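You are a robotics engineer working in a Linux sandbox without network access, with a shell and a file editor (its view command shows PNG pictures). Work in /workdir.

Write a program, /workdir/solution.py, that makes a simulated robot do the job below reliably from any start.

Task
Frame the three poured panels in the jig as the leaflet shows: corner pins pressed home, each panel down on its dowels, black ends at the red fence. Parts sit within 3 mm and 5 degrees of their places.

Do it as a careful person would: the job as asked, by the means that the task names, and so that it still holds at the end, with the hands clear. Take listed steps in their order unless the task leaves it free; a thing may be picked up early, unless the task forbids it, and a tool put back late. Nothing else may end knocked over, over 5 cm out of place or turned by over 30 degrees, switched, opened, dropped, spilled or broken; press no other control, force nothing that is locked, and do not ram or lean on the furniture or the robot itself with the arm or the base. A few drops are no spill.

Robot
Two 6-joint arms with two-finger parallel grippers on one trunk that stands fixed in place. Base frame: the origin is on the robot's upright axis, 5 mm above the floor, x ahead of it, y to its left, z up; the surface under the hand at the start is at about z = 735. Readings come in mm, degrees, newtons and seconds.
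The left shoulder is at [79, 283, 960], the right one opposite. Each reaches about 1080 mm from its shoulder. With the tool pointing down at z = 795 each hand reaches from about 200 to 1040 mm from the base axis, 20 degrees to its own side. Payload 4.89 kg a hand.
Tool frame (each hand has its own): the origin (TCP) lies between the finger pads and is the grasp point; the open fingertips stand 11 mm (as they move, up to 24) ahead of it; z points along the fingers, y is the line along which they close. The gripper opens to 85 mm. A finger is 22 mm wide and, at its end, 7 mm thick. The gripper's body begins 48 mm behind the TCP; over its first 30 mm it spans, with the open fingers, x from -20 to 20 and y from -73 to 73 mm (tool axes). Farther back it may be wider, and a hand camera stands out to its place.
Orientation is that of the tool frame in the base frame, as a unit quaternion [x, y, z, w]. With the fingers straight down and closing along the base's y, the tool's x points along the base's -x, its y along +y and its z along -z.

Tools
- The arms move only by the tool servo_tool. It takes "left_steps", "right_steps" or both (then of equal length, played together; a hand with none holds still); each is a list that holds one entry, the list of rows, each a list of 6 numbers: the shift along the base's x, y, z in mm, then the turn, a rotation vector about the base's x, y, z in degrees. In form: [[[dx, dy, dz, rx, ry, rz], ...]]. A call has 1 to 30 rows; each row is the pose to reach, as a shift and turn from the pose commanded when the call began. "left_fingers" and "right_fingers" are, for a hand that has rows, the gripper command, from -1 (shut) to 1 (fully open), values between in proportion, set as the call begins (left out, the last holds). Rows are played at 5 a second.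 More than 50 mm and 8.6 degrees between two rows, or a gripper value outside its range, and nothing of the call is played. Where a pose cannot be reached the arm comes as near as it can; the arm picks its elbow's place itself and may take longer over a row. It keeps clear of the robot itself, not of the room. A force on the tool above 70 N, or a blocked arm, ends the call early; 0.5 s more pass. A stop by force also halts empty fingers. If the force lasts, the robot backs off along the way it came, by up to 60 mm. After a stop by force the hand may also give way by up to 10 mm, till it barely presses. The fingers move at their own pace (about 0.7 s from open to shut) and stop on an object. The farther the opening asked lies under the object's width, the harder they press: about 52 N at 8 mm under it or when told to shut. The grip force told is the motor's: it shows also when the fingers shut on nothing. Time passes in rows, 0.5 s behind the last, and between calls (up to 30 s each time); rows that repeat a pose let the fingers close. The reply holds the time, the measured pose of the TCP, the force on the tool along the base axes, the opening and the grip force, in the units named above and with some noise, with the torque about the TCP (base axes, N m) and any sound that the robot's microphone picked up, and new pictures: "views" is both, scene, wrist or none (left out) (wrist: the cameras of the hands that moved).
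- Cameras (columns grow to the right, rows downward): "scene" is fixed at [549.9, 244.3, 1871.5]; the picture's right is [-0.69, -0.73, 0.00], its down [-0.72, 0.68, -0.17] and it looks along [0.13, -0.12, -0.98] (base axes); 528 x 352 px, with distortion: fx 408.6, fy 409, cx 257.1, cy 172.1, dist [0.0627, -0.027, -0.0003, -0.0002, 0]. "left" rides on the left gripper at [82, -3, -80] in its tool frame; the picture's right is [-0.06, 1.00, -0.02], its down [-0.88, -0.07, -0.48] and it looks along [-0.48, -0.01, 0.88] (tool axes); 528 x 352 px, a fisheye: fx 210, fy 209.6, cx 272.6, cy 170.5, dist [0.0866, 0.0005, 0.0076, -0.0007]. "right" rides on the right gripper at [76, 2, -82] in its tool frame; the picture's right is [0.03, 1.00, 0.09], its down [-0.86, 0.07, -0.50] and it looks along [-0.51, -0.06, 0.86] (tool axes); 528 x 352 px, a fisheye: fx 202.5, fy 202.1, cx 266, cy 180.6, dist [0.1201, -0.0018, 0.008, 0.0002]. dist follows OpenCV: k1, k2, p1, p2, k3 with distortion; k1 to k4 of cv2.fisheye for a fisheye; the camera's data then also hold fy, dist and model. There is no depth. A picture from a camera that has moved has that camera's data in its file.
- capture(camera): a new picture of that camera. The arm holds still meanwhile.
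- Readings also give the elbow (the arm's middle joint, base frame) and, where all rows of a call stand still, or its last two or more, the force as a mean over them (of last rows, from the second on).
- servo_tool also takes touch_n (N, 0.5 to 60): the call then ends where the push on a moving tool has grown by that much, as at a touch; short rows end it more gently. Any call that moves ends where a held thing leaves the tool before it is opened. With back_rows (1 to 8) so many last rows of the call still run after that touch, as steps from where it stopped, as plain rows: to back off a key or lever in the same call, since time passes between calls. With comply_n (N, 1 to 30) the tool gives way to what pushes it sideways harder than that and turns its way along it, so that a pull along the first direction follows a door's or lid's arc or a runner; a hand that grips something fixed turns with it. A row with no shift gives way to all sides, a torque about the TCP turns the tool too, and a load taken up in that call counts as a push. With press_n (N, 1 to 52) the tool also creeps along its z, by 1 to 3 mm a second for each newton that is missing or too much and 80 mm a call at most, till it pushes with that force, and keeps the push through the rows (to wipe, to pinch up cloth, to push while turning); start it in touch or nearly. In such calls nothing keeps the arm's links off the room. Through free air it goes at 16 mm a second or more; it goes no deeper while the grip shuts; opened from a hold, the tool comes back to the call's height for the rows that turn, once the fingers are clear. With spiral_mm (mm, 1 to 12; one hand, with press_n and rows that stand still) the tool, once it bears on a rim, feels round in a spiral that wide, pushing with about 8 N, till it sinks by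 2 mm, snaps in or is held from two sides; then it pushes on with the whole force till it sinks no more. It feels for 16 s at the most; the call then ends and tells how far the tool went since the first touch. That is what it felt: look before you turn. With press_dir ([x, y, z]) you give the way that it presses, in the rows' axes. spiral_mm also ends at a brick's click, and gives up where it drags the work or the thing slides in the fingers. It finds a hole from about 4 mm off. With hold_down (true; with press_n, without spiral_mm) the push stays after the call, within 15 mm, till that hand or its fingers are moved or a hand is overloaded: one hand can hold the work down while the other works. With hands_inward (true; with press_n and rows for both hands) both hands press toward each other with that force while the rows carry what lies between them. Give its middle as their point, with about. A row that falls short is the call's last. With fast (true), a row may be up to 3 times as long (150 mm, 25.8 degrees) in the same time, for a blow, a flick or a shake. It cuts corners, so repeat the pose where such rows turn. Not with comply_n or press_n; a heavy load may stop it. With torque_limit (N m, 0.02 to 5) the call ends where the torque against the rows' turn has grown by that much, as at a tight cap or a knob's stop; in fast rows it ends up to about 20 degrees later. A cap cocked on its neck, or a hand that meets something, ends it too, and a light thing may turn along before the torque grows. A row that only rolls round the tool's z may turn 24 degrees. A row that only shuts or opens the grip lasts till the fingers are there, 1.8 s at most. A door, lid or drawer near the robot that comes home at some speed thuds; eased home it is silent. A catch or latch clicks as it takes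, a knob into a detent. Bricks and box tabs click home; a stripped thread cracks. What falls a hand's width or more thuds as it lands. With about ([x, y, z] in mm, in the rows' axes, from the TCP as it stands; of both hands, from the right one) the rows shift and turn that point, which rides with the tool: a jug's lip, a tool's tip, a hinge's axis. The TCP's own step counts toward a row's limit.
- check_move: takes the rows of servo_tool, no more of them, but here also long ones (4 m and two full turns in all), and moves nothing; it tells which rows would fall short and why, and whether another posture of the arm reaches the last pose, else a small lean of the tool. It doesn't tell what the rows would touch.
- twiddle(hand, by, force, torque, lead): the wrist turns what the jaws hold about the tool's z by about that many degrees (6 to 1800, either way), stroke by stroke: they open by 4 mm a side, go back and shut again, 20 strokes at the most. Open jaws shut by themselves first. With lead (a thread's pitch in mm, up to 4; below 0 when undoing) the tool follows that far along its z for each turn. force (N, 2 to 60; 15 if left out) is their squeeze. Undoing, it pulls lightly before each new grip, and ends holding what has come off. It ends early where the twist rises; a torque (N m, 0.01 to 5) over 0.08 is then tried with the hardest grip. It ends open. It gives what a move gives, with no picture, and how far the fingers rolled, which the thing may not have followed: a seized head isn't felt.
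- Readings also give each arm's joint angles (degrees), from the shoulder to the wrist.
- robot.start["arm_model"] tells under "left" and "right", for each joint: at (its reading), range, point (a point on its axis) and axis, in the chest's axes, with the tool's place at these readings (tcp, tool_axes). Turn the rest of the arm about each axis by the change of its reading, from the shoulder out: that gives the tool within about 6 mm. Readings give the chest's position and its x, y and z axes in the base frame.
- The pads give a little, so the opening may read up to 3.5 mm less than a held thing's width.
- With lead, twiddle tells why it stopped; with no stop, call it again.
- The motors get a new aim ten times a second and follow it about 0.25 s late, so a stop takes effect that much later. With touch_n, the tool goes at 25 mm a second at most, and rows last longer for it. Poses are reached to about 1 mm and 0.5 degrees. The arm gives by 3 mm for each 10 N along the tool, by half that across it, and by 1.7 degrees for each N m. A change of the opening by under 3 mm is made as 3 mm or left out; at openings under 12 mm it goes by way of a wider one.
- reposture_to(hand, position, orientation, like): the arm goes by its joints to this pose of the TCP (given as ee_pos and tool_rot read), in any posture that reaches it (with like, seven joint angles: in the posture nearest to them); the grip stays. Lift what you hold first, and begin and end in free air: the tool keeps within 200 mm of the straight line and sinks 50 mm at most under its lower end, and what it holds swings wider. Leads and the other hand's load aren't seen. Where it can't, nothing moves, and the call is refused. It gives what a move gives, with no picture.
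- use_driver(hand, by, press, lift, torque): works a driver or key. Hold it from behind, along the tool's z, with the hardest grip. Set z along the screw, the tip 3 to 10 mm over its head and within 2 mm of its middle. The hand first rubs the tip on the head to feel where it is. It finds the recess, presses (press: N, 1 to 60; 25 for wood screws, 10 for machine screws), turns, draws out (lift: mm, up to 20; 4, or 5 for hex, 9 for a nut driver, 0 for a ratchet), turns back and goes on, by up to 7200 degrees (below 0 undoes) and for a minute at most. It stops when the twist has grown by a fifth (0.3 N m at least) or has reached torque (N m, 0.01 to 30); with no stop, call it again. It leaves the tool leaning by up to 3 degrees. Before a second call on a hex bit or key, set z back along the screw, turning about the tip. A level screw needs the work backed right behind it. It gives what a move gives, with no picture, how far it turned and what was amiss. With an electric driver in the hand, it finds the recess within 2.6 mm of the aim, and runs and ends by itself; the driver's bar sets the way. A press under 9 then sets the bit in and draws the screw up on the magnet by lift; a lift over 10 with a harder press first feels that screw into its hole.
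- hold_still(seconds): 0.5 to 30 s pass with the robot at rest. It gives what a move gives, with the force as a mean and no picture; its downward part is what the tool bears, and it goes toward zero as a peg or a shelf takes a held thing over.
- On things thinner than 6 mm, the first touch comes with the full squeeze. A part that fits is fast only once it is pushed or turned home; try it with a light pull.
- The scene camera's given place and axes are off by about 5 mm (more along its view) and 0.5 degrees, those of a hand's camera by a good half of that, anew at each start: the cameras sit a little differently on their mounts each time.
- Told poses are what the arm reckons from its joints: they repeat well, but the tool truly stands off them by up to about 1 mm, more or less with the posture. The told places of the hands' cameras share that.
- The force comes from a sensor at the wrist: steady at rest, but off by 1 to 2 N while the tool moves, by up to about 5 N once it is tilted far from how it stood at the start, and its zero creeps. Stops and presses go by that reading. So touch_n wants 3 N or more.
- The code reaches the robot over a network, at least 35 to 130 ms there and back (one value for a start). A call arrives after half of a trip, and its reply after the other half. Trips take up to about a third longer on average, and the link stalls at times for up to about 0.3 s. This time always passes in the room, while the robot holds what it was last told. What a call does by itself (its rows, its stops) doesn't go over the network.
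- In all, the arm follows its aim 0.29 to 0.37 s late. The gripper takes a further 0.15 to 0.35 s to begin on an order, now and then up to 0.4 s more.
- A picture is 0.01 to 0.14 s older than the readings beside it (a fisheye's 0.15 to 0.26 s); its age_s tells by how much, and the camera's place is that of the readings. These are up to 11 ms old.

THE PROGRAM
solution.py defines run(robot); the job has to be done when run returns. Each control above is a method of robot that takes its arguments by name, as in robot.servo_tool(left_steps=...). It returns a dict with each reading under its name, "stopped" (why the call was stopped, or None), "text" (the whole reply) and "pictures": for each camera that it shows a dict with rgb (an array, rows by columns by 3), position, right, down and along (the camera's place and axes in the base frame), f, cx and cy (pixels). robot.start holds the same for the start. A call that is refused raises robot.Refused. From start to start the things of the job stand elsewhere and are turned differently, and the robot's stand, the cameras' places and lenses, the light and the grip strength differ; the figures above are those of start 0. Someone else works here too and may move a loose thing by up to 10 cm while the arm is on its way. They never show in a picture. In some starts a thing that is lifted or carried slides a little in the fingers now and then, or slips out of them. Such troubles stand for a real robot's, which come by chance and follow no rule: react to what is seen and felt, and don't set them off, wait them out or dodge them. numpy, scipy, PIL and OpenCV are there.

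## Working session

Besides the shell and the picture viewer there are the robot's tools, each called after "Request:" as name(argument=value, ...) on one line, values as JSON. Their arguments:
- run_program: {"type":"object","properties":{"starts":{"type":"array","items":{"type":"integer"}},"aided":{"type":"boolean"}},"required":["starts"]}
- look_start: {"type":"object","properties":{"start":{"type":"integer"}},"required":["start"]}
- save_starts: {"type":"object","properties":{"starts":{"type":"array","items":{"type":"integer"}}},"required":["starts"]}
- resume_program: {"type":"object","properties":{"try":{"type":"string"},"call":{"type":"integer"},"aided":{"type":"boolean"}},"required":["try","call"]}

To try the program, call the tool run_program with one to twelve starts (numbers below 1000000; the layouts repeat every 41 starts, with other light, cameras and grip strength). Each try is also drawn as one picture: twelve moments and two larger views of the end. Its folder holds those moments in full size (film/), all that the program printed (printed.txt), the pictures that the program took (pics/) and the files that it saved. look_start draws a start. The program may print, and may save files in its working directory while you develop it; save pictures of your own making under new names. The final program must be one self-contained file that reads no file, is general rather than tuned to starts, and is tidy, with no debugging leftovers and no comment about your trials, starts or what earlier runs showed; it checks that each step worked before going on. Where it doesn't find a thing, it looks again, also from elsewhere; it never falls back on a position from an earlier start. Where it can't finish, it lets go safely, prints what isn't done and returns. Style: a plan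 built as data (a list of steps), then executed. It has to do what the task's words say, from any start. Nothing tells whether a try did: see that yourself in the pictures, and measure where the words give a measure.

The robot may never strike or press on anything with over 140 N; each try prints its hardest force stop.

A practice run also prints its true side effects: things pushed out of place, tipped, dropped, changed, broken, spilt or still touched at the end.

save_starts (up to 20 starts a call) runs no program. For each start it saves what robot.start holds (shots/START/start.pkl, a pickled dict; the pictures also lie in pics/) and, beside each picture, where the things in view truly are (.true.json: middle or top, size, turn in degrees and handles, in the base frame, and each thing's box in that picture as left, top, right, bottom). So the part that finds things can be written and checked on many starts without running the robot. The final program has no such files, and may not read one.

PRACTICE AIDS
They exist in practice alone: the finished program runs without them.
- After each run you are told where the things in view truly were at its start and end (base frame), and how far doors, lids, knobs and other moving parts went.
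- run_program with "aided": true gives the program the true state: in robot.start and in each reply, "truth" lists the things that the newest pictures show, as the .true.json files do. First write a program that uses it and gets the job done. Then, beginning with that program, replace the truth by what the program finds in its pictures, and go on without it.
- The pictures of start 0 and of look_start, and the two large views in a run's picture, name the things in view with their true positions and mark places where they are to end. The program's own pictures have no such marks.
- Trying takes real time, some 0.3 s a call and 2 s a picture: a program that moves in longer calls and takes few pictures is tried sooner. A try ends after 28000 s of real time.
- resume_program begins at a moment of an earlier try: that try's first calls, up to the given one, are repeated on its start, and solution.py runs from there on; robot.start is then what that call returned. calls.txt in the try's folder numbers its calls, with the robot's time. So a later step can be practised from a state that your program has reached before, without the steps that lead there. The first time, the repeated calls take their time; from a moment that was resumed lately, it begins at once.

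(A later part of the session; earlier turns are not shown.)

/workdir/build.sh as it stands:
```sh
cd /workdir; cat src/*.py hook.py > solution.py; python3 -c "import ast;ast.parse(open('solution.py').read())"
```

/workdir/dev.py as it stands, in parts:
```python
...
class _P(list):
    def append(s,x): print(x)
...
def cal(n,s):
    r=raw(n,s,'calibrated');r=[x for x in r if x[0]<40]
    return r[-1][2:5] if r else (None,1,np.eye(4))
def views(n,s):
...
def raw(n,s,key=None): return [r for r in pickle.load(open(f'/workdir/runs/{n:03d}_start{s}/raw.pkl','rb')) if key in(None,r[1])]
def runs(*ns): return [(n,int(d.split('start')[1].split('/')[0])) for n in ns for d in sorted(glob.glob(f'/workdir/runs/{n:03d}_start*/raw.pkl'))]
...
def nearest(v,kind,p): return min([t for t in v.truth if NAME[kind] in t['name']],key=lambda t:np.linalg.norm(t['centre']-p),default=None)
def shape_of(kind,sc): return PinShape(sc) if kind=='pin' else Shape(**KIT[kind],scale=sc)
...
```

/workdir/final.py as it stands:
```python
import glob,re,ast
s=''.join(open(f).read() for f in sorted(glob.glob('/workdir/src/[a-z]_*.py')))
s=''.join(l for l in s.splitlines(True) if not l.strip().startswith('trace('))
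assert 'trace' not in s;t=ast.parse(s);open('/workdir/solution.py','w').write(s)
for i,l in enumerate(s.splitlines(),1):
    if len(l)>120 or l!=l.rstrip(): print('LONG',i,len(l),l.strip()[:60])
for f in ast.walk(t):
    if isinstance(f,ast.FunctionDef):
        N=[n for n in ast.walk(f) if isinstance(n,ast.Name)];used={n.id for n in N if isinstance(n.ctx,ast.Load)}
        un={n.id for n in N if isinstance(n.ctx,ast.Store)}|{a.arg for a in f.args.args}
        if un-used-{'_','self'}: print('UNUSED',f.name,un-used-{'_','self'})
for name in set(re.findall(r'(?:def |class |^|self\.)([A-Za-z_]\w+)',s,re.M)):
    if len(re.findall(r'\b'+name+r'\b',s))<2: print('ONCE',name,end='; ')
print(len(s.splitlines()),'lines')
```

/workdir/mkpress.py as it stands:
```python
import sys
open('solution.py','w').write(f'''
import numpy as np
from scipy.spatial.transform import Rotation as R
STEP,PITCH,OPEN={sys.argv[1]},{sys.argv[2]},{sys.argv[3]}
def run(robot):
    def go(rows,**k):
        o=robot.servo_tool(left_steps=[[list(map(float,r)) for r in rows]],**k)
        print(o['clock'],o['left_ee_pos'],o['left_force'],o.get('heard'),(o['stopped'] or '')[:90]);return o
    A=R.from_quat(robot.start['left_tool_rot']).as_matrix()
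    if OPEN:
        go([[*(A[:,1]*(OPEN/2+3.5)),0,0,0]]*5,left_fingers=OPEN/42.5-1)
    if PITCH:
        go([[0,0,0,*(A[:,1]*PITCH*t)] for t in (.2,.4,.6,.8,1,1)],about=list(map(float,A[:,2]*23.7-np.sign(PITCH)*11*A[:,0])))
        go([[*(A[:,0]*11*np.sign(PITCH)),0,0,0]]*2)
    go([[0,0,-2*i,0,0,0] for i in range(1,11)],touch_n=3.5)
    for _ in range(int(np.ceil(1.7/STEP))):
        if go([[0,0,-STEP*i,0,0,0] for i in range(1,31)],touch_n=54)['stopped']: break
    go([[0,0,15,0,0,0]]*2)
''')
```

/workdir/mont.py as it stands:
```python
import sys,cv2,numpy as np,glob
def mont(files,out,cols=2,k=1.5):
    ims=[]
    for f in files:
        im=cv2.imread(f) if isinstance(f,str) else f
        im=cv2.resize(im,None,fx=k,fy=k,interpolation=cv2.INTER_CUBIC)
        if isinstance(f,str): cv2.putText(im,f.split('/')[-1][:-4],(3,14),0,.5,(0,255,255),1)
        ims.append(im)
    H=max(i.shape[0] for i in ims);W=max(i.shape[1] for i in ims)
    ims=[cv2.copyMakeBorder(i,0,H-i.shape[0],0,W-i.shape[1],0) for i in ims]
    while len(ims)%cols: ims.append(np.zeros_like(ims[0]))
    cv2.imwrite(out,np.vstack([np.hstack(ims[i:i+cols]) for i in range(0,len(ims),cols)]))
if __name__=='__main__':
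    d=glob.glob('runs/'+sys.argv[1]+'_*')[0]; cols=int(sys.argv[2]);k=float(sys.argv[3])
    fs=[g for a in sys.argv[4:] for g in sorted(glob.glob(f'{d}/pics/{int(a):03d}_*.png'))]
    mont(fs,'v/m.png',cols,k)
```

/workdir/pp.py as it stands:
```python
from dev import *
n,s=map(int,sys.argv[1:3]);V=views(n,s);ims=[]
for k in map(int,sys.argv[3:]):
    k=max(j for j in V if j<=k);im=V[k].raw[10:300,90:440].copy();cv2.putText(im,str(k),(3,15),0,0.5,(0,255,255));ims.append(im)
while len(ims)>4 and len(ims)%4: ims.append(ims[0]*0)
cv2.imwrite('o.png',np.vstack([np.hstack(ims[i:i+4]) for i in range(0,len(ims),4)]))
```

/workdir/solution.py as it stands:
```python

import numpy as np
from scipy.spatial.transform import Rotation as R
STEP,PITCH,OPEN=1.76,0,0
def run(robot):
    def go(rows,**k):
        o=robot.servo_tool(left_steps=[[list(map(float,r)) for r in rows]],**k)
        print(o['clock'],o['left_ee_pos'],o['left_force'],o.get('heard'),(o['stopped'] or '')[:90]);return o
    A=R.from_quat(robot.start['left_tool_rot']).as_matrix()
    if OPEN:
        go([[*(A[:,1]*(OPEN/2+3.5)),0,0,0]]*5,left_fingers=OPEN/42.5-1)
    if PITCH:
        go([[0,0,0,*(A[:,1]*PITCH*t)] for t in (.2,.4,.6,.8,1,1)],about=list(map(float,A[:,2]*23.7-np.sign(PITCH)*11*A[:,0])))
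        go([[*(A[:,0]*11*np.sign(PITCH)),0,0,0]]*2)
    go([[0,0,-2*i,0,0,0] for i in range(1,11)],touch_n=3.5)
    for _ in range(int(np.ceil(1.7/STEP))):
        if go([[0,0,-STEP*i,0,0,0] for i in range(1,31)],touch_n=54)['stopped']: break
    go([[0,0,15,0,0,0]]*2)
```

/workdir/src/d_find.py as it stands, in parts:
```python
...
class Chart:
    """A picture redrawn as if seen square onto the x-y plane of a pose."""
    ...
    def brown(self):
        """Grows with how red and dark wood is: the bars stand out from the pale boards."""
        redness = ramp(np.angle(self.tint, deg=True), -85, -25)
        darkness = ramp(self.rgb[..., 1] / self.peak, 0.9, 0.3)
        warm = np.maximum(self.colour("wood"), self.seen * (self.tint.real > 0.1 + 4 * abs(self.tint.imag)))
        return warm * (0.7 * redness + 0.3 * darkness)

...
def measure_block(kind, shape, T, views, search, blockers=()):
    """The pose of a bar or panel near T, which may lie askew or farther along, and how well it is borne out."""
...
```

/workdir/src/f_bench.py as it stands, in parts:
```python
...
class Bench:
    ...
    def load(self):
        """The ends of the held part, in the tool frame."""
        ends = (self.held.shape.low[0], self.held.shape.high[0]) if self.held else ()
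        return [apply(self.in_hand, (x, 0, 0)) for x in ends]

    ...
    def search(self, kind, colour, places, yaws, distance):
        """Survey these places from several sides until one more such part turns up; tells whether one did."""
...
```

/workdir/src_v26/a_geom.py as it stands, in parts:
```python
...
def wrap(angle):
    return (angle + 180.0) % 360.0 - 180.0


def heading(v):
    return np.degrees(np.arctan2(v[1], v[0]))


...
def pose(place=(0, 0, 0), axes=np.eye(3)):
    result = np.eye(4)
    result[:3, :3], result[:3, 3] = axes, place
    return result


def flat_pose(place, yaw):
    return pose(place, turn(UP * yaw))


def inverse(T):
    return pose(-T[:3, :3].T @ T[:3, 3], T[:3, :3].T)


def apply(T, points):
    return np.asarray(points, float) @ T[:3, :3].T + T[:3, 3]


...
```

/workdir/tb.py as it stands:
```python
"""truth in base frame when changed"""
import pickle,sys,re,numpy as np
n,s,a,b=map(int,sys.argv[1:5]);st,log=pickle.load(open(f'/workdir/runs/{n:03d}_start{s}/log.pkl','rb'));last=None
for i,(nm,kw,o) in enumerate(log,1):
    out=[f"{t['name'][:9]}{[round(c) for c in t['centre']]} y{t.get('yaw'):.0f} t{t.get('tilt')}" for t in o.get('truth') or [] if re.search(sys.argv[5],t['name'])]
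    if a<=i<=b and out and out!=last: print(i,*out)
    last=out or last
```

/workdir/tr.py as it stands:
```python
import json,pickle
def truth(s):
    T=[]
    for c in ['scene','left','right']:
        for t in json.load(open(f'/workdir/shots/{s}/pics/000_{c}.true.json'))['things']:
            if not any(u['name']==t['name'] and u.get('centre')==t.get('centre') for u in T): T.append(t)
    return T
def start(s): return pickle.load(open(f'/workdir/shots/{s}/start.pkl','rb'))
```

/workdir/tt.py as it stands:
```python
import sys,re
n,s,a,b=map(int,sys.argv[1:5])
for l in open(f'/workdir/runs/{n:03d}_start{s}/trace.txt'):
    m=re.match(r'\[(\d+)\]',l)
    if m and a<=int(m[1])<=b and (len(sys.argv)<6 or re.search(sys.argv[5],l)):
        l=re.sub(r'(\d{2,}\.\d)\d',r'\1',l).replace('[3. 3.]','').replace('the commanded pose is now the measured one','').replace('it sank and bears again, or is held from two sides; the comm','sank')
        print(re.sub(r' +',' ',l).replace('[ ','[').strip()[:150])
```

Request:
resume_program(try="028_start4935", call=250)

```text
start 4935: the program ran to its end; ended at 434 s after 3 calls; force stops 0; side effects: the hand isn't clear of frame pin0; picture: runs/029_start4935/film.png
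truly, at the start (base frame, mm): framing jig middle [536.0, 369.0, 749.0], turned -96.0 degrees; long frame bar middle [546.0, 659.0, 755.0], turned 176.0 degrees; short frame bar middle [574.0, 814.0, 755.0], turned -177.0 degrees; long frame bar middle [565.0, 575.0, 755.0], turned -174.0 degrees; short frame bar middle [564.0, 751.0, 755.0], turned -5.0 degrees; pink poured panel middle [489.0, 52.0, 755.0], turned 80.0 degrees; purple poured panel middle [505.0, -20.0, 755.0], turned -100.0 degrees; teal poured panel middle [519.0, 127.0, 755.0], turned 67.0 degrees; corner pin middle [401.0, 129.0, 752.0], turned -158.0 degrees; corner pin middle [390.0, 73.0, 752.0], turned -106.0 degrees; corner pin middle [323.0, 12.0, 752.0], turned -98.0 degrees; corner pin middle [403.0, -12.0, 752.0], turned 78.0 degrees; panel board middle [483.0, 67.0, 752.0], turned -100.0 degrees; frame bar board middle [555.0, 677.0, 743.0], turned -95.0 degrees; yellow towel middle [799.0, -28.0, 764.0], its own corners [[706.0, 20.0, 761.0], [756.0, -87.0, 740.0], [899.0, -23.0, 740.0], [746.0, 44.0, 740.0]], 19% lying open; framing leaflet middle [806.0, 292.0, 865.0], turned -90.0 degrees
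truly, at the end (base frame, mm): framing jig middle [537.0, 365.0, 749.0], turned -95.0 degrees; long frame bar middle [614.0, 359.0, 761.0], turned 85.0 degrees; short frame bar middle [525.0, 241.0, 761.0], turned 175.0 degrees; long frame bar middle [461.0, 373.0, 761.0], turned -96.0 degrees; short frame bar middle [550.0, 491.0, 761.0], turned -5.0 degrees; pink poured panel middle [489.0, 52.0, 755.0], turned 80.0 degrees; purple poured panel middle [505.0, -20.0, 755.0], turned -100.0 degrees; teal poured panel middle [519.0, 127.0, 755.0], turned 67.0 degrees; corner pin middle [458.0, 500.0, 766.0], turned -82.0 degrees; corner pin middle [391.0, 73.0, 752.0], turned -16.0 degrees; corner pin middle [325.0, 12.0, 752.0], turned -8.0 degrees; corner pin middle [405.0, -12.0, 752.0], turned -12.0 degrees; frame bar board middle [555.0, 677.0, 743.0], turned -95.0 degrees; framing leaflet middle [806.0, 292.0, 865.0], turned -90.0 degrees; panel board middle [483.0, 67.0, 752.0], turned -100.0 degrees; teal t-shirt middle [842.0, 702.0, 771.0], its own corners (two of the hem, then the upper outer ends) [[763.0, 706.0, 741.0], [835.0, 708.0, 741.0], [880.0, 599.0, 741.0], [796.0, 785.0, 741.0]], the middle of its top edge [922.0, 671.0, 744.0], 20% lying open
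429.6 [457.3, 499.0, 811.8] [0.2, -0.1, 0.3] None stopped in row 6 (left hand): the force on the tool changed by as much as was asked; the c
433.0 [458.2, 500.3, 801.6] [1.6, 0.1, 4.3] snap stopped in row 14 (left hand): the force on the tool changed by as much as was asked; the 
434.1 [456.9, 499.6, 816.1] [1.3, -0.6, -0.5] None
```

```bash
cd /workdir && python - <<'E'
import pickle,glob,re,numpy as np
from scipy.spatial.transform import Rotation as R
rows=[]
for d in sorted(glob.glob('runs/02[0-8]_start*/log.pkl')):
    st,log=pickle.load(open(d,'rb'))
    for i,(nm,kw,o) in enumerate(log,1):
        if kw.get('touch_n',0)==54 and o.get('heard') and o['stopped']:
            s='left' if 'left_steps' in kw else 'right';p=log[i-2][2]
            r=int(re.search(r'row (\d+)',o['stopped'])[1]);cmd=-kw[s+'_steps'][0][r-1][2];sunk=p[s+'_ee_pos'][2]-o[s+'_ee_pos'][2]
            m=re.search(r'limit at (\d+)',o['stopped'])
            rows.append((np.degrees(np.arccos(-R.from_quat(p[s+'_tool_rot']).as_matrix()[2,2])),sunk,cmd,cmd-sunk,int(m[1]) if m else 0))
A=np.array(rows);np.set_printoptions(precision=1,suppress=True,linewidth=200)
print(len(A));print(np.histogram(A[:,3],np.arange(0,45,3)))
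print(A[A[:,0]>5]);print(A[A[:,4]>0]);print(np.histogram(A[:,1],np.arange(0,17,2)))
E
python mkpress.py 1.76 24 0
```

```text
118
(array([ 0,  0,  0,  0,  2,  2,  4, 19, 26, 36, 14, 10,  4,  1]), array([ 0,  3,  6,  9, 12, 15, 18, 21, 24, 27, 30, 33, 36, 39, 42]))
[[12.1  2.4 41.1 38.7  0. ]
 [24.   5.6 35.1 29.5  0. ]
 [11.8  6.4 46.5 40.1  0. ]
 [12.3  6.2 44.3 38.1  0. ]
 [12.2  7.1 19.2 12.1  0. ]
 [12.2  5.5 42.6 37.1  0. ]
 [12.1  5.1 24.3 19.2  0. ]
 [12.   6.7 26.4 19.7  0. ]]
[[  0.1  12.3  32.4  20.1  83. ]
 [  0.3   5.9  19.2  13.3  70. ]
 [  0.3   6.7  31.9  25.2  84. ]
 [  0.1   7.6  33.4  25.8  80. ]
 [  0.2   6.5  30.3  23.8  73. ]
 [  0.1  10.6  26.4  15.8 103. ]]
(array([ 0,  5, 39, 58,  6,  1,  9,  0]), array([ 0,  2,  4,  6,  8, 10, 12, 14, 16]))
```

Request:
resume_program(try="028_start4935", call=250)

```text
start 4935: the program ran to its end; ended at 437 s after 5 calls; force stops 0; side effects: the hand isn't clear of frame pin0; picture: runs/030_start4935/film.png
truly, at the start (base frame, mm): framing jig middle [536.0, 369.0, 749.0], turned -96.0 degrees; long frame bar middle [546.0, 659.0, 755.0], turned 176.0 degrees; short frame bar middle [574.0, 814.0, 755.0], turned -177.0 degrees; long frame bar middle [565.0, 575.0, 755.0], turned -174.0 degrees; short frame bar middle [564.0, 751.0, 755.0], turned -5.0 degrees; pink poured panel middle [489.0, 52.0, 755.0], turned 80.0 degrees; purple poured panel middle [505.0, -20.0, 755.0], turned -100.0 degrees; teal poured panel middle [519.0, 127.0, 755.0], turned 67.0 degrees; corner pin middle [401.0, 129.0, 752.0], turned -158.0 degrees; corner pin middle [390.0, 73.0, 752.0], turned -106.0 degrees; corner pin middle [323.0, 12.0, 752.0], turned -98.0 degrees; corner pin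 middle [403.0, -12.0, 752.0], turned 78.0 degrees; panel board middle [483.0, 67.0, 752.0], turned -100.0 degrees; frame bar board middle [555.0, 677.0, 743.0], turned -95.0 degrees; yellow towel middle [799.0, -28.0, 764.0], its own corners [[706.0, 20.0, 761.0], [756.0, -87.0, 740.0], [899.0, -23.0, 740.0], [746.0, 44.0, 740.0]], 19% lying open; framing leaflet middle [806.0, 292.0, 865.0], turned -90.0 degrees
truly, at the end (base frame, mm): framing jig middle [537.0, 365.0, 749.0], turned -95.0 degrees; long frame bar middle [614.0, 359.0, 761.0], turned 85.0 degrees; short frame bar middle [525.0, 241.0, 761.0], turned 175.0 degrees; long frame bar middle [460.0, 373.0, 761.0], turned -95.0 degrees; short frame bar middle [549.0, 490.0, 761.0], turned -5.0 degrees; pink poured panel middle [489.0, 52.0, 755.0], turned 80.0 degrees; purple poured panel middle [505.0, -20.0, 755.0], turned -100.0 degrees; teal poured panel middle [519.0, 127.0, 755.0], turned 67.0 degrees; corner pin middle [459.0, 498.0, 775.0], turned -81.0 degrees; corner pin middle [391.0, 73.0, 752.0], turned -16.0 degrees; corner pin middle [405.0, -12.0, 752.0], turned -12.0 degrees; frame bar board middle [555.0, 677.0, 743.0], turned -95.0 degrees; framing leaflet middle [806.0, 292.0, 865.0], turned -90.0 degrees; teal t-shirt middle [842.0, 702.0, 771.0], its own corners (two of the hem, then the upper outer ends) [[763.0, 706.0, 741.0], [835.0, 708.0, 741.0], [880.0, 599.0, 741.0], [796.0, 785.0, 741.0]], the middle of its top edge [922.0, 671.0, 744.0], 20% lying open; panel board middle [483.0, 67.0, 752.0], turned -100.0 degrees; hour marker middle [695.0, 878.0, 754.0], turned 84.0 degrees
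429.8 [466.3, 503.8, 821.6] [0.1, -0.7, 0.0] None 
430.9 [456.8, 499.4, 821.5] [0.2, -0.5, -0.5] None 
432.4 [457.0, 499.5, 816.9] [0.1, 0.0, 0.8] None stopped in row 5 (left hand): the force on the tool changed by as much as was asked; the c
435.6 [459.1, 502.1, 813.9] [0.3, -0.6, 1.9] None stopped in row 13 (left hand): the force on the tool changed by as much as was asked; the 
436.6 [459.0, 502.0, 829.0] [0.0, -0.8, -0.4] None
```

```bash
cd /workdir && python final.py && sh build.sh
```

```text
UNUSED outline {'pixel'}
ONCE run; ONCE fails; 1779 lines
```

Request:
run_program(starts=[4929,4938,4944,4946,4949,4950,4952,4956], aided=true)

```text
start 4929: the program ran to its end; ended at 790 s after 456 calls; force stops 0; side effects: none; picture: runs/031_start4929/film.png
truly, at the start (base frame, mm): framing jig middle [601.0, 474.0, 750.0], turned -96.0 degrees; long frame bar middle [586.0, 772.0, 756.0], turned 171.0 degrees; short frame bar middle [611.0, 894.0, 756.0], turned -179.0 degrees; long frame bar middle [536.0, 685.0, 756.0], turned 176.0 degrees; short frame bar middle [602.0, 839.0, 756.0], turned 174.0 degrees; teal poured panel middle [592.0, 256.0, 756.0], turned -96.0 degrees; pink poured panel middle [578.0, 13.0, 756.0], turned 125.0 degrees; purple poured panel middle [553.0, 142.0, 756.0], turned -91.0 degrees; corner pin middle [442.0, 283.0, 753.0], turned 143.0 degrees; corner pin middle [476.0, 221.0, 753.0], turned -74.0 degrees; corner pin middle [435.0, 159.0, 753.0], turned 58.0 degrees; corner pin middle [418.0, 46.0, 753.0], turned 117.0 degrees; panel board middle [541.0, 160.0, 753.0], turned -96.0 degrees; yellow towel middle [860.0, 73.0, 764.0], its own corners [[766.0, 121.0, 762.0], [816.0, 14.0, 741.0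], [960.0, 78.0, 741.0], [806.0, 145.0, 741.0]], 19% lying open; frame bar board middle [599.0, 793.0, 743.0], turned -95.0 degrees
truly, at the end (base frame, mm): framing jig middle [600.0, 469.0, 750.0], turned -96.0 degrees; long frame bar middle [680.0, 461.0, 762.0], turned 84.0 degrees; short frame bar middle [586.0, 339.0, 762.0], turned 174.0 degrees; long frame bar middle [519.0, 479.0, 762.0], turned -96.0 degrees; short frame bar middle [614.0, 601.0, 762.0], turned 174.0 degrees; teal poured panel middle [607.0, 544.0, 770.0], turned -96.0 degrees; pink poured panel middle [600.0, 471.0, 770.0], turned -96.0 degrees; purple poured panel middle [593.0, 396.0, 770.0], turned -96.0 degrees; corner pin middle [517.0, 611.0, 768.0], turned -96.0 degrees; corner pin middle [710.0, 591.0, 768.0], turned -141.0 degrees; corner pin middle [490.0, 349.0, 768.0], turned -58.0 degrees; corner pin middle [682.0, 329.0, 768.0], turned -135.0 degrees; framing leaflet middle [928.0, 413.0, 869.0], turned -113.0 degrees; frame bar board middle [599.0, 793.0, 743.0], turned -95.0 degrees; panel board middle [541.0, 160.0, 753.0], turned -96.0 degrees
Setback (seat the right short bar): the short bar does not go into its seat
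Done: the frame is pinned and the three panels are seated.

start 4938: the program ran to its end; ended at 716 s after 422 calls; force stops 0; side effects: none; picture: runs/031_start4938/film.png
truly, at the start (base frame, mm): framing jig middle [455.0, 452.0, 746.0], turned -85.0 degrees; long frame bar middle [426.0, 764.0, 751.0], turned 163.0 degrees; short frame bar middle [480.0, 884.0, 751.0], turned 175.0 degrees; long frame bar middle [413.0, 673.0, 751.0], turned -8.0 degrees; short frame bar middle [463.0, 817.0, 751.0], turned -15.0 degrees; purple poured panel middle [486.0, 155.0, 751.0], turned -89.0 degrees; pink poured panel middle [529.0, 225.0, 751.0], turned 90.0 degrees; teal poured panel middle [513.0, 33.0, 751.0], turned -155.0 degrees; corner pin middle [439.0, 268.0, 749.0], turned -75.0 degrees; corner pin middle [295.0, 227.0, 742.0], turned -89.0 degrees; corner pin middle [359.0, 140.0, 749.0], turned -178.0 degrees; corner pin middle [358.0, 92.0, 749.0], turned -5.0 degrees; panel board middle [455.0, 150.0, 749.0], turned -97.0 degrees; yellow towel middle [749.0, 94.0, 761.0], its own corners [[651.0, 133.0, 759.0], [712.0, 31.0, 738.0], [848.0, 109.0, 738.0], [688.0, 161.0, 738.0]], 19% lying open; frame bar board middle [438.0, 773.0, 740.0], turned -95.0 degrees; quarter marker middle [557.0, 1024.0, 752.0], turned 89.0 degrees
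truly, at the end (base frame, mm): framing jig middle [457.0, 452.0, 746.0], turned -85.0 degrees; long frame bar middle [528.0, 458.0, 757.0], turned 95.0 degrees; short frame bar middle [467.0, 336.0, 757.0], turned -175.0 degrees; long frame bar middle [386.0, 446.0, 757.0], turned -85.0 degrees; short frame bar middle [447.0, 568.0, 757.0], turned 5.0 degrees; purple poured panel middle [452.0, 517.0, 763.0], turned -85.0 degrees; pink poured panel middle [457.0, 452.0, 763.0], turned -85.0 degrees; teal poured panel middle [463.0, 386.0, 763.0], turned -85.0 degrees; corner pin middle [362.0, 560.0, 761.0], turned -28.0 degrees; corner pin middle [532.0, 575.0, 761.0], turned 38.0 degrees; corner pin middle [382.0, 329.0, 761.0], turned -74.0 degrees; corner pin middle [552.0, 344.0, 761.0], turned -157.0 degrees; framing leaflet middle [782.0, 432.0, 877.0], turned -96.0 degrees; panel board middle [449.0, 152.0, 749.0], turned -97.0 degrees; frame bar board middle [438.0, 773.0, 740.0], turned -95.0 degrees
Done: the frame is pinned and the three panels are seated.

start 4944: the program ran to its end; ended at 686 s after 425 calls; force stops 0; side effects: none; picture: runs/031_start4944/film.png
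truly, at the start (base frame, mm): framing jig middle [464.0, 470.0, 758.0], turned -95.0 degrees; long frame bar middle [469.0, 818.0, 764.0], turned 158.0 degrees; short frame bar middle [419.0, 944.0, 764.0], turned 176.0 degrees; long frame bar middle [434.0, 723.0, 764.0], turned 172.0 degrees; short frame bar middle [510.0, 866.0, 764.0], turned 166.0 degrees; pink poured panel middle [478.0, 177.0, 764.0], turned -104.0 degrees; purple poured panel middle [467.0, 248.0, 764.0], turned -94.0 degrees; teal poured panel middle [458.0, 102.0, 764.0], turned -105.0 degrees; corner pin middle [356.0, 244.0, 761.0], turned 135.0 degrees; corner pin middle [374.0, 199.0, 761.0], turned 47.0 degrees; corner pin middle [355.0, 149.0, 761.0], turned -54.0 degrees; corner pin middle [363.0, 87.0, 761.0], turned 33.0 degrees; panel board middle [444.0, 178.0, 762.0], turned -89.0 degrees; yellow towel middle [742.0, 103.0, 774.0], its own corners [[647.0, 149.0, 772.0], [701.0, 43.0, 751.0], [842.0, 112.0, 751.0], [686.0, 174.0, 751.0]], 19% lying open; frame bar board middle [469.0, 820.0, 753.0], turned -102.0 degrees
truly, at the end (base frame, mm): framing jig middle [462.0, 471.0, 758.0], turned -96.0 degrees; long frame bar middle [533.0, 464.0, 770.0], turned 84.0 degrees; short frame bar middle [450.0, 356.0, 770.0], turned 174.0 degrees; long frame bar middle [391.0, 478.0, 770.0], turned -96.0 degrees; short frame bar middle [474.0, 587.0, 770.0], turned 174.0 degrees; pink poured panel middle [469.0, 537.0, 776.0], turned -95.0 degrees; purple poured panel middle [462.0, 472.0, 776.0], turned -96.0 degrees; teal poured panel middle [455.0, 406.0, 776.0], turned -95.0 degrees; corner pin middle [388.0, 595.0, 774.0], turned -60.0 degrees; corner pin middle [558.0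, 579.0, 774.0], turned -91.0 degrees; corner pin middle [366.0, 364.0, 774.0], turned -54.0 degrees; corner pin middle [535.0, 347.0, 774.0], turned -108.0 degrees; framing leaflet middle [749.0, 444.0, 881.0], turned -92.0 degrees; panel board middle [444.0, 178.0, 762.0], turned -89.0 degrees; frame bar board middle [469.0, 820.0, 753.0], turned -102.0 degrees
Done: the frame is pinned and the three panels are seated.

start 4946: the program ran to its end; ended at 720 s after 324 calls; force stops 0; side effects: none; picture: runs/031_start4946/film.png
truly, at the start (base frame, mm): framing jig middle [646.0, 57.0, 751.0], turned -130.0 degrees; long frame bar middle [838.0, 282.0, 757.0], turned 140.0 degrees; short frame bar middle [929.0, 359.0, 757.0], turned 137.0 degrees; long frame bar middle [793.0, 216.0, 757.0], turned 138.0 degrees; short frame bar middle [882.0, 325.0, 757.0], turned 137.0 degrees; pink poured panel middle [433.0, -303.0, 757.0], turned 55.0 degrees; purple poured panel middle [554.0, -180.0, 757.0], turned -126.0 degrees; teal poured panel middle [485.0, -234.0, 757.0], turned 69.0 degrees; corner pin middle [446.0, -29.0, 755.0], turned 163.0 degrees; corner pin middle [414.0, -126.0, 755.0], turned 13.0 degrees; corner pin middle [332.0, -134.0, 751.0], turned 166.0 degrees; corner pin middle [285.0, -229.0, 755.0], turned -105.0 degrees; panel board middle [471.0, -212.0, 755.0], turned -129.0 degrees; frame bar board middle [846.0, 295.0, 745.0], turned -130.0 degrees; yellow towel middle [666.0, -421.0, 766.0], its own corners [[613.0, -329.0, 763.0], [598.0, -447.0, 743.0], [753.0, -470.0, 743.0], [659.0, -331.0, 743.0]], 19% lying open; framing leaflet middle [903.0, -203.0, 867.0], turned -135.0 degrees
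truly, at the end (base frame, mm): framing jig middle [623.0, 50.0, 751.0], turned -125.0 degrees; long frame bar middle [838.0, 282.0, 757.0], turned 140.0 degrees; short frame bar middle [929.0, 359.0, 757.0], turned 137.0 degrees; long frame bar middle [792.0, 211.0, 757.0], turned 140.0 degrees; short frame bar middle [882.0, 325.0, 757.0], turned 137.0 degrees; pink poured panel middle [433.0, -303.0, 757.0], turned 55.0 degrees; purple poured panel middle [554.0, -180.0, 757.0], turned -126.0 degrees; teal poured panel middle [485.0, -235.0, 757.0], turned 69.0 degrees; corner pin middle [446.0, -28.0, 755.0], turned 71.0 degrees; corner pin middle [414.0, -127.0, 755.0], turned -74.0 degrees; corner pin middle [332.0, -135.0, 751.0], turned 169.0 degrees; corner pin middle [283.0, -229.0, 755.0], turned 164.0 degrees; framing leaflet middle [903.0, -203.0, 867.0], turned -135.0 degrees; frame bar board middle [846.0, 295.0, 745.0], turned -130.0 degrees; panel board middle [471.0, -213.0, 755.0], turned -129.0 degrees
Setback (seat the long bar at the fence): stopped in row 4 (left hand): the held thing left the tool; the commanded pose is now the measured one
Setback (seat the long bar at the fence): the long bar does not go into its seat
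Setback (seat the long bar at the fence): the long bar does not go into its seat
Setback (seat the long bar at the fence): the long bar does not go into its seat
Setback (seat the long bar at the fence): the long bar does not go into its seat
Setback (seat the long bar at the fence): the long bar does not go into its seat
Setback (seat the long bar at the fence): the long bar does not go into its seat
Setback (seat the long bar at the fence): the long bar does not go into its seat
Not done: seat the long bar at the fence; seat the far long bar; seat the left short bar; seat the right short bar; seat the near left pin; seat the far left pin; seat the near right pin; seat the far right pin; seat the left panel; seat the middle panel; seat the right panel; check the panels; withdraw the hand

start 4949: the program ran to its end; ended at 680 s after 428 calls; force stops 0; side effects: none; picture: runs/031_start4949/film.png
truly, at the start (base frame, mm): framing jig middle [510.0, 84.0, 743.0], turned -179.0 degrees; long frame bar middle [500.0, 344.0, 749.0], turned -179.0 degrees; short frame bar middle [504.0, 464.0, 749.0], turned -178.0 degrees; long frame bar middle [495.0, 268.0, 749.0], turned -180.0 degrees; short frame bar middle [496.0, 413.0, 749.0], turned 10.0 degrees; pink poured panel middle [579.0, -262.0, 750.0], turned 94.0 degrees; purple poured panel middle [599.0, -171.0, 750.0], turned -85.0 degrees; teal poured panel middle [572.0, -341.0, 750.0], turned 97.0 degrees; corner pin middle [444.0, -125.0, 747.0], turned -172.0 degrees; corner pin middle [378.0, -268.0, 741.0], turned 86.0 degrees; corner pin middle [476.0, -321.0, 747.0], turned 95.0 degrees; corner pin middle [423.0, -365.0, 747.0], turned 136.0 degrees; panel board middle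 [546.0, -250.0, 747.0], turned -93.0 degrees; yellow towel middle [834.0, -300.0, 758.0], its own corners [[735.0, -265.0, 756.0], [800.0, -364.0, 735.0], [933.0, -280.0, 735.0], [771.0, -236.0, 735.0]], 19% lying open; teal t-shirt middle [772.0, 430.0, 766.0], its own corners (two of the hem, then the upper outer ends) [[693.0, 422.0, 735.0], [765.0, 434.0, 735.0], [825.0, 333.0, 735.0], [714.0, 505.0, 735.0]], the middle of its top edge [856.0, 411.0, 739.0], 20% lying open; frame bar board middle [497.0, 360.0, 737.0], turned -88.0 degrees
truly, at the end (base frame, mm): framing jig middle [509.0, 84.0, 743.0], turned -179.0 degrees; long frame bar middle [510.0, 4.0, 756.0], turned 1.0 degrees; short frame bar middle [379.0, 82.0, 756.0], turned 91.0 degrees; long frame bar middle [508.0, 163.0, 756.0], turned -179.0 degrees; short frame bar middle [638.0, 86.0, 756.0], turned -89.0 degrees; pink poured panel middle [582.0, 85.0, 763.0], turned -179.0 degrees; purple poured panel middle [509.0, 83.0, 763.0], turned -179.0 degrees; teal poured panel middle [435.0, 82.0, 763.0], turned -179.0 degrees; corner pin middle [637.0, 181.0, 761.0], turned -145.0 degrees; corner pin middle [640.0, -9.0, 761.0], turned -152.0 degrees; corner pin middle [378.0, 177.0, 761.0], turned -130.0 degrees; corner pin middle [381.0, -14.0, 761.0], turned -160.0 degrees; framing leaflet middle [871.0, 36.0, 867.0], turned -96.0 degrees; frame bar board middle [497.0, 360.0, 737.0], turned -88.0 degrees; panel board middle [546.0, -250.0, 747.0], turned -93.0 degrees
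Done: the frame is pinned and the three panels are seated.

start 4950: the program ran to its end; ended at 710 s after 419 calls; force stops 0; side effects: none; picture: runs/031_start4950/film.png
truly, at the start (base frame, mm): framing jig middle [743.0, 57.0, 739.0], turned -131.0 degrees; long frame bar middle [944.0, 297.0, 745.0], turned 143.0 degrees; short frame bar middle [990.0, 462.0, 744.0], turned 177.0 degrees; long frame bar middle [899.0, 236.0, 745.0], turned 143.0 degrees; short frame bar middle [991.0, 334.0, 745.0], turned 147.0 degrees; purple poured panel middle [555.0, -209.0, 746.0], turned 67.0 degrees; teal poured panel middle [611.0, -139.0, 746.0], turned -132.0 degrees; pink poured panel middle [525.0, -295.0, 746.0], turned -104.0 degrees; corner pin middle [486.0, 13.0, 743.0], turned -8.0 degrees; corner pin middle [495.0, -107.0, 743.0], turned 132.0 degrees; corner pin middle [463.0, -152.0, 743.0], turned 48.0 degrees; corner pin middle [385.0, -208.0, 743.0], turned 21.0 degrees; panel board middle [523.0, -180.0, 743.0], turned -125.0 degrees; yellow towel middle [732.0, -426.0, 754.0], its own corners [[685.0, -332.0, 752.0], [662.0, -448.0, 731.0], [815.0, -481.0, 731.0], [731.0, -336.0, 731.0]], 19% lying open; framing leaflet middle [1026.0, -172.0, 853.0], turned -115.0 degrees
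truly, at the end (base frame, mm): framing jig middle [743.0, 56.0, 739.0], turned -131.0 degrees; long frame bar middle [803.0, 4.0, 752.0], turned 49.0 degrees; short frame bar middle [659.0, -41.0, 752.0], turned -41.0 degrees; long frame bar middle [684.0, 108.0, 752.0], turned -131.0 degrees; short frame bar middle [828.0, 154.0, 752.0], turned -41.0 degrees; purple poured panel middle [791.0, 112.0, 759.0], turned -131.0 degrees; teal poured panel middle [743.0, 57.0, 759.0], turned -131.0 degrees; pink poured panel middle [696.0, 1.0, 759.0], turned -131.0 degrees; corner pin middle [757.0, 216.0, 757.0], turned -144.0 degrees; corner pin middle [900.0, 91.0, 757.0], turned 166.0 degrees; corner pin middle [587.0, 21.0, 757.0], turned -172.0 degrees; corner pin middle [730.0, -103.0, 757.0], turned 136.0 degrees; framing leaflet middle [1026.0, -172.0, 853.0], turned -115.0 degrees; frame bar board middle [952.0, 309.0, 733.0], turned -127.0 degrees; teal t-shirt middle [1197.0, 139.0, 762.0], its own corners (two of the hem, then the upper outer ends) [[1135.0, 189.0, 731.0], [1195.0, 147.0, 731.0], [1167.0, 33.0, 731.0], [1208.0, 233.0, 731.0]], the middle of its top edge [1244.0, 67.0, 735.0], 20% lying open
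Done: the frame is pinned and the three panels are seated.

start 4952: the program ran to its end; ended at 803 s after 465 calls; force stops 2, the hardest at 84 N; side effects: none; picture: runs/031_start4952/film.png
truly, at the start (base frame, mm): framing jig middle [785.0, 86.0, 745.0], turned -132.0 degrees; long frame bar middle [985.0, 338.0, 750.0], turned 143.0 degrees; short frame bar middle [1012.0, 470.0, 750.0], turned -13.0 degrees; long frame bar middle [928.0, 261.0, 750.0], turned 147.0 degrees; short frame bar middle [1029.0, 393.0, 750.0], turned 154.0 degrees; purple poured panel middle [640.0, -91.0, 751.0], turned -127.0 degrees; pink poured panel middle [547.0, -276.0, 751.0], turned 47.0 degrees; teal poured panel middle [593.0, -183.0, 751.0], turned 59.0 degrees; corner pin middle [514.0, 30.0, 743.0], turned 101.0 degrees; corner pin middle [514.0, -102.0, 748.0], turned -20.0 degrees; corner pin middle [459.0, -139.0, 748.0], turned 31.0 degrees; corner pin middle [382.0, -127.0, 748.0], turned 70.0 degrees; panel board middle [567.0, -146.0, 748.0], turned -137.0 degrees; yellow towel middle [755.0, -382.0, 760.0], its own corners [[707.0, -288.0, 757.0], [686.0, -405.0, 736.0], [839.0, -435.0, 736.0], [753.0, -292.0, 736.0]], 19% lying open; frame bar board middle [994.0, 342.0, 738.0], turned -125.0 degrees
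truly, at the end (base frame, mm): framing jig middle [786.0, 92.0, 745.0], turned -132.0 degrees; long frame bar middle [846.0, 39.0, 757.0], turned 48.0 degrees; short frame bar middle [701.0, -4.0, 757.0], turned 138.0 degrees; long frame bar middle [728.0, 144.0, 757.0], turned -132.0 degrees; short frame bar middle [873.0, 188.0, 757.0], turned 138.0 degrees; purple poured panel middle [835.0, 146.0, 765.0], turned -132.0 degrees; pink poured panel middle [787.0, 92.0, 765.0], turned -132.0 degrees; teal poured panel middle [739.0, 38.0, 765.0], turned -132.0 degrees; corner pin middle [802.0, 251.0, 762.0], turned -136.0 degrees; corner pin middle [943.0, 125.0, 762.0], turned 151.0 degrees; corner pin middle [630.0, 58.0, 762.0], turned -174.0 degrees; corner pin middle [772.0, -67.0, 762.0], turned 123.0 degrees; framing leaflet middle [1032.0, -83.0, 860.0], turned -134.0 degrees; frame bar board middle [994.0, 342.0, 738.0], turned -125.0 degrees; panel board middle [567.0, -146.0, 748.0], turned -137.0 degrees
Setback (seat the right short bar): stopped in row 8 (left hand): the held thing left the tool; the commanded pose is now the measured one
Done: the frame is pinned and the three panels are seated.

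start 4956: the program ran to its end; ended at 747 s after 459 calls; force stops 0; side effects: none; picture: runs/031_start4956/film.png
truly, at the start (base frame, mm): framing jig middle [707.0, -47.0, 741.0], turned -135.0 degrees; long frame bar middle [932.0, 174.0, 747.0], turned -44.0 degrees; short frame bar middle [1006.0, 257.0, 747.0], turned -43.0 degrees; long frame bar middle [888.0, 103.0, 747.0], turned 132.0 degrees; short frame bar middle [1004.0, 195.0, 747.0], turned 138.0 degrees; pink poured panel middle [516.0, -275.0, 746.0], turned -129.0 degrees; purple poured panel middle [609.0, -264.0, 746.0], turned -131.0 degrees; teal poured panel middle [446.0, -355.0, 746.0], turned -130.0 degrees; corner pin middle [471.0, -38.0, 738.0], turned -12.0 degrees; corner pin middle [460.0, -150.0, 744.0], turned 51.0 degrees; corner pin middle [394.0, -85.0, 738.0], turned -90.0 degrees; corner pin middle [378.0, -235.0, 744.0], turned 51.0 degrees; yellow towel middle [633.0, -509.0, 757.0], its own corners [[601.0, -409.0, 754.0], [561.0, -520.0, 733.0], [708.0, -576.0, 733.0], [646.0, -420.0, 733.0]], 19% lying open; panel board middle [480.0, -263.0, 744.0], turned -132.0 degrees; framing leaflet middle [940.0, -307.0, 867.0], turned -135.0 degrees
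truly, at the end (base frame, mm): framing jig middle [704.0, -54.0, 741.0], turned -138.0 degrees; long frame bar middle [751.0, -107.0, 752.0], turned 42.0 degrees; short frame bar middle [790.0, 23.0, 752.0], turned 132.0 degrees; long frame bar middle [657.0, -2.0, 752.0], turned -138.0 degrees; short frame bar middle [618.0, -131.0, 752.0], turned -48.0 degrees; pink poured panel middle [753.0, -11.0, 758.0], turned -138.0 degrees; purple poured panel middle [704.0, -54.0, 758.0], turned -139.0 degrees; teal poured panel middle [656.0, -97.0, 758.0], turned -138.0 degrees; corner pin middle [733.0, 85.0, 756.0], turned 165.0 degrees; corner pin middle [846.0, -40.0, 756.0], turned 113.0 degrees; corner pin middle [562.0, -68.0, 756.0], turned -179.0 degrees; corner pin middle [675.0, -194.0, 756.0], turned 99.0 degrees; framing leaflet middle [940.0, -307.0, 867.0], turned -135.0 degrees; frame bar board middle [948.0, 163.0, 735.0], turned -143.0 degrees; panel board middle [480.0, -263.0, 744.0], turned -132.0 degrees
Done: the frame is pinned and the three panels are seated.
```

```bash
cd /workdir && python ok.py 31 | cut -c1-70; python tt.py 31 4946 44 125 | grep -v "press" | cut -c1-110 | head -36; python tb.py 31 4946 1 125 jig | awk 'NR%2==1' | head -8; python pp.py 31 4946 75 85 113 123
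```

```text
4929 OK  11 worst 2.0 t 790 calls 456 teal pink purple  
4938 OK  11 worst 0.9 t 716 calls 422 purple pink teal  
4944 OK  11 worst 1.8 t 686 calls 425 pink purple teal  
4946 BAD 1 worst 39.2 t 720 calls 324 [('corner pin', [165.0, -100.0, 
4949 OK  11 worst 1.2 t 680 calls 428 pink purple teal  
4950 OK  11 worst 1.2 t 710 calls 419 purple teal pink  
4952 OK  11 worst 2.0 t 803 calls 465 purple pink teal  
4956 OK  11 worst 1.1 t 747 calls 459 pink purple teal  
[46] examined long bar [793.0 216.5 747.9 138.3 -0.03 -0.94] 0.925
[46] pick long bar [33.1 -15.7 34.7 0. -10. 180. ] 1.0 True
[50] gripped 23.2 22.9
[52] SETBACK stopped in row 4 (left hand): the held thing left the tool;
[56] STEP seat the long bar at the fence
[62] found long bar [812.0 239.7 747.4 -41.5 -0.04 -2.65] 0.867 False
[68] examined long bar [812.5 239.8 747.9 -41.4 -0.03 -0.1 ] 0.752
[68] pick long bar [-33.1 -15.7 34.7 180. -10. 180. ] 1.0 True
[72] gripped 22.8 22.9
[75] jig [-0.61 -0.08 0.57 0.17 -0. 0. ] 0.773 0.943
[75] in hand [-0.37 0.13 -0.13 -0.06 -0.07 -0. ] [0.58] 0.517
[77] lowered 5.574 [0.95 0.73 -5.49 0.25 -0.17 0.25]
[80] spiralled 4.074
[85] jig [1.46 -0.47 0.78 0.17 -0. 0. ] 0.785 0.944
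[85] in hand [-0.05 0.04 -0.06 0.22 -0.1 -0.01] [0.56] 0.565
[87] lowered 4.064 [0.75 0.06 -3.99 -0.15 0.67 -0.15]
[90] spiralled 3.164
[92] SETBACK the long bar does not go into its seat
[99] STEP seat the long bar at the fence
[105] examined long bar [811.2 238.8 748.5 -40.5 -0.01 0.65] 0.764
[105] pick long bar [-33.1 -15.7 34.7 180. -10. 180. ] 1.0 True
[109] gripped 22.8 22.9
[112] jig [-0.36 -2.45 0.63 0.34 -0. 0. ] 0.71 0.943
[112] in hand [0.1 0.11 -0.23 0.01 -0.12 -0. ] [0.59] 0.565
[114] lowered 5.974 [0.92 0.31 -5.9 -0.02 -0.15 -0.17]
[117] spiralled 4.474
[122] jig [1.65 -0.94 0.73 0.3 -0. 0. ] 0.761 0.931
[122] in hand [0.13 0.19 -0.1 0.08 -0.08 -0.01] [0.57] 0.565
[124] lowered 4.429 [1.01 0.12 -4.32 -0.02 0.22 0.24]
1 framing j[646, 57, 751] y-130 t0
82 framing j[645, 56, 751] y-129 t0
91 framing j[643, 58, 751] y-129 t0
118 framing j[641, 57, 751] y-129 t0
```

View /workdir/o.png

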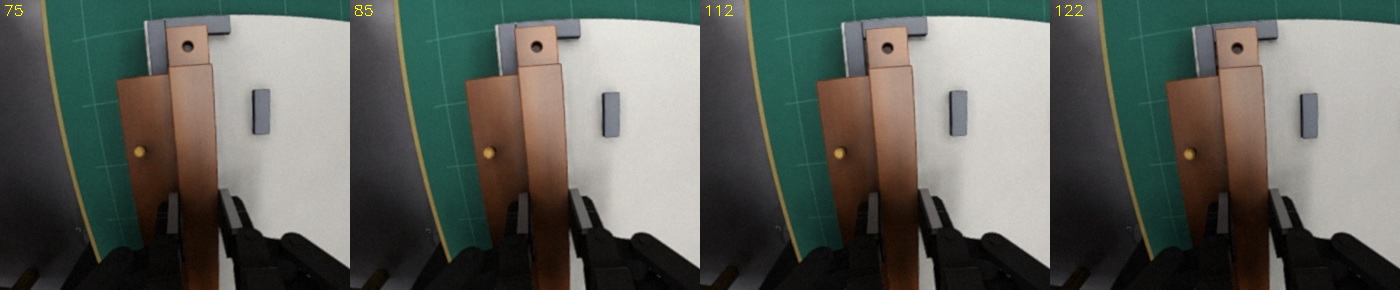

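```bash
cd /workdir && cat > t45.py <<'E'
from dev import *
import dev
dev.TRACE=[]
out=[]
def ledge(T,vs,sc):
    b=[];d=[]
    for v in vs:
        c=Chart(v,T@pose(7*sc*UP),110*sc,2);x,y,_=apply(inverse(T),c.points).transpose(2,0,1)/sc
        m=(abs(x)<105)&(y>8)&(y<24)&c.seen
        b.append(c.brown()[m].mean() if m.any() else 0)
    return np.mean(b)
for n,s in runs(22,25,28,31):
    R=[r for r in raw(n,s,'examined') if r[2]=='long bar' and r[5]>.47][:4]
    V=views(n,s);_,sc,_=cal(n,s);sh=shape_of('long bar',sc)
    for r in R:
        vs=[V[k] for k in sorted(V) if k<=r[0]][-2:];T=r[4]
        t=nearest(vs[-1],'long bar',T[:3,3]) if vs[-1].truth else None
        if not t: continue
        a=measure_block('long bar',sh,T,vs,(10,5,5));b=measure_block('long bar',sh,T@flat_pose((0,2*sh.holes[0,1],0),180),vs,2)
        if abs(wrap(t['yaw']-heading(T[:3,0])))>90: a,b=b,a
        out.append((s,r[0],a[1],b[1],ledge(a[0],vs,sc),ledge(b[0],vs,sc)))
A=np.array(out);print(len(A));print(A[np.argsort(A[:,2]-A[:,3])][:10]);print(A[np.argsort(A[:,4]-A[:,5])][:8])
E
time python t45.py
```

```text
91
[[4924.     46.      0.72    0.55    0.87    0.28]
 [4929.     46.      0.7     0.52    0.93    0.34]
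 [4925.     75.      0.72    0.49    0.56    0.  ]
 [4946.    142.      0.84    0.6     0.78    0.46]
 [4929.     46.      0.8     0.55    0.93    0.34]
 [4956.     73.      0.87    0.62    0.66    0.46]
 [4946.    105.      0.87    0.61    0.78    0.45]
 [4925.     46.      0.9     0.64    0.53    0.21]
 [4926.     46.      0.87    0.6     0.77    0.19]
 [4952.     50.      0.83    0.56    0.91    0.44]]
[[1023.    101.      0.87    0.53    0.84    0.81]
 [1023.     79.      0.91    0.54    0.84    0.81]
 [1023.     71.      0.91    0.53    0.84    0.81]
 [1021.     46.      0.86    0.55    0.71    0.66]
 [1021.     46.      0.83    0.52    0.71    0.66]
 [1024.     46.      0.86    0.53    0.7     0.64]
 [1024.     73.      0.94    0.58    0.67    0.57]
 [1023.     46.      0.9     0.59    0.91    0.81]]
real	1m15.669s
user	1m28.582s
sys	0m7.179s
```

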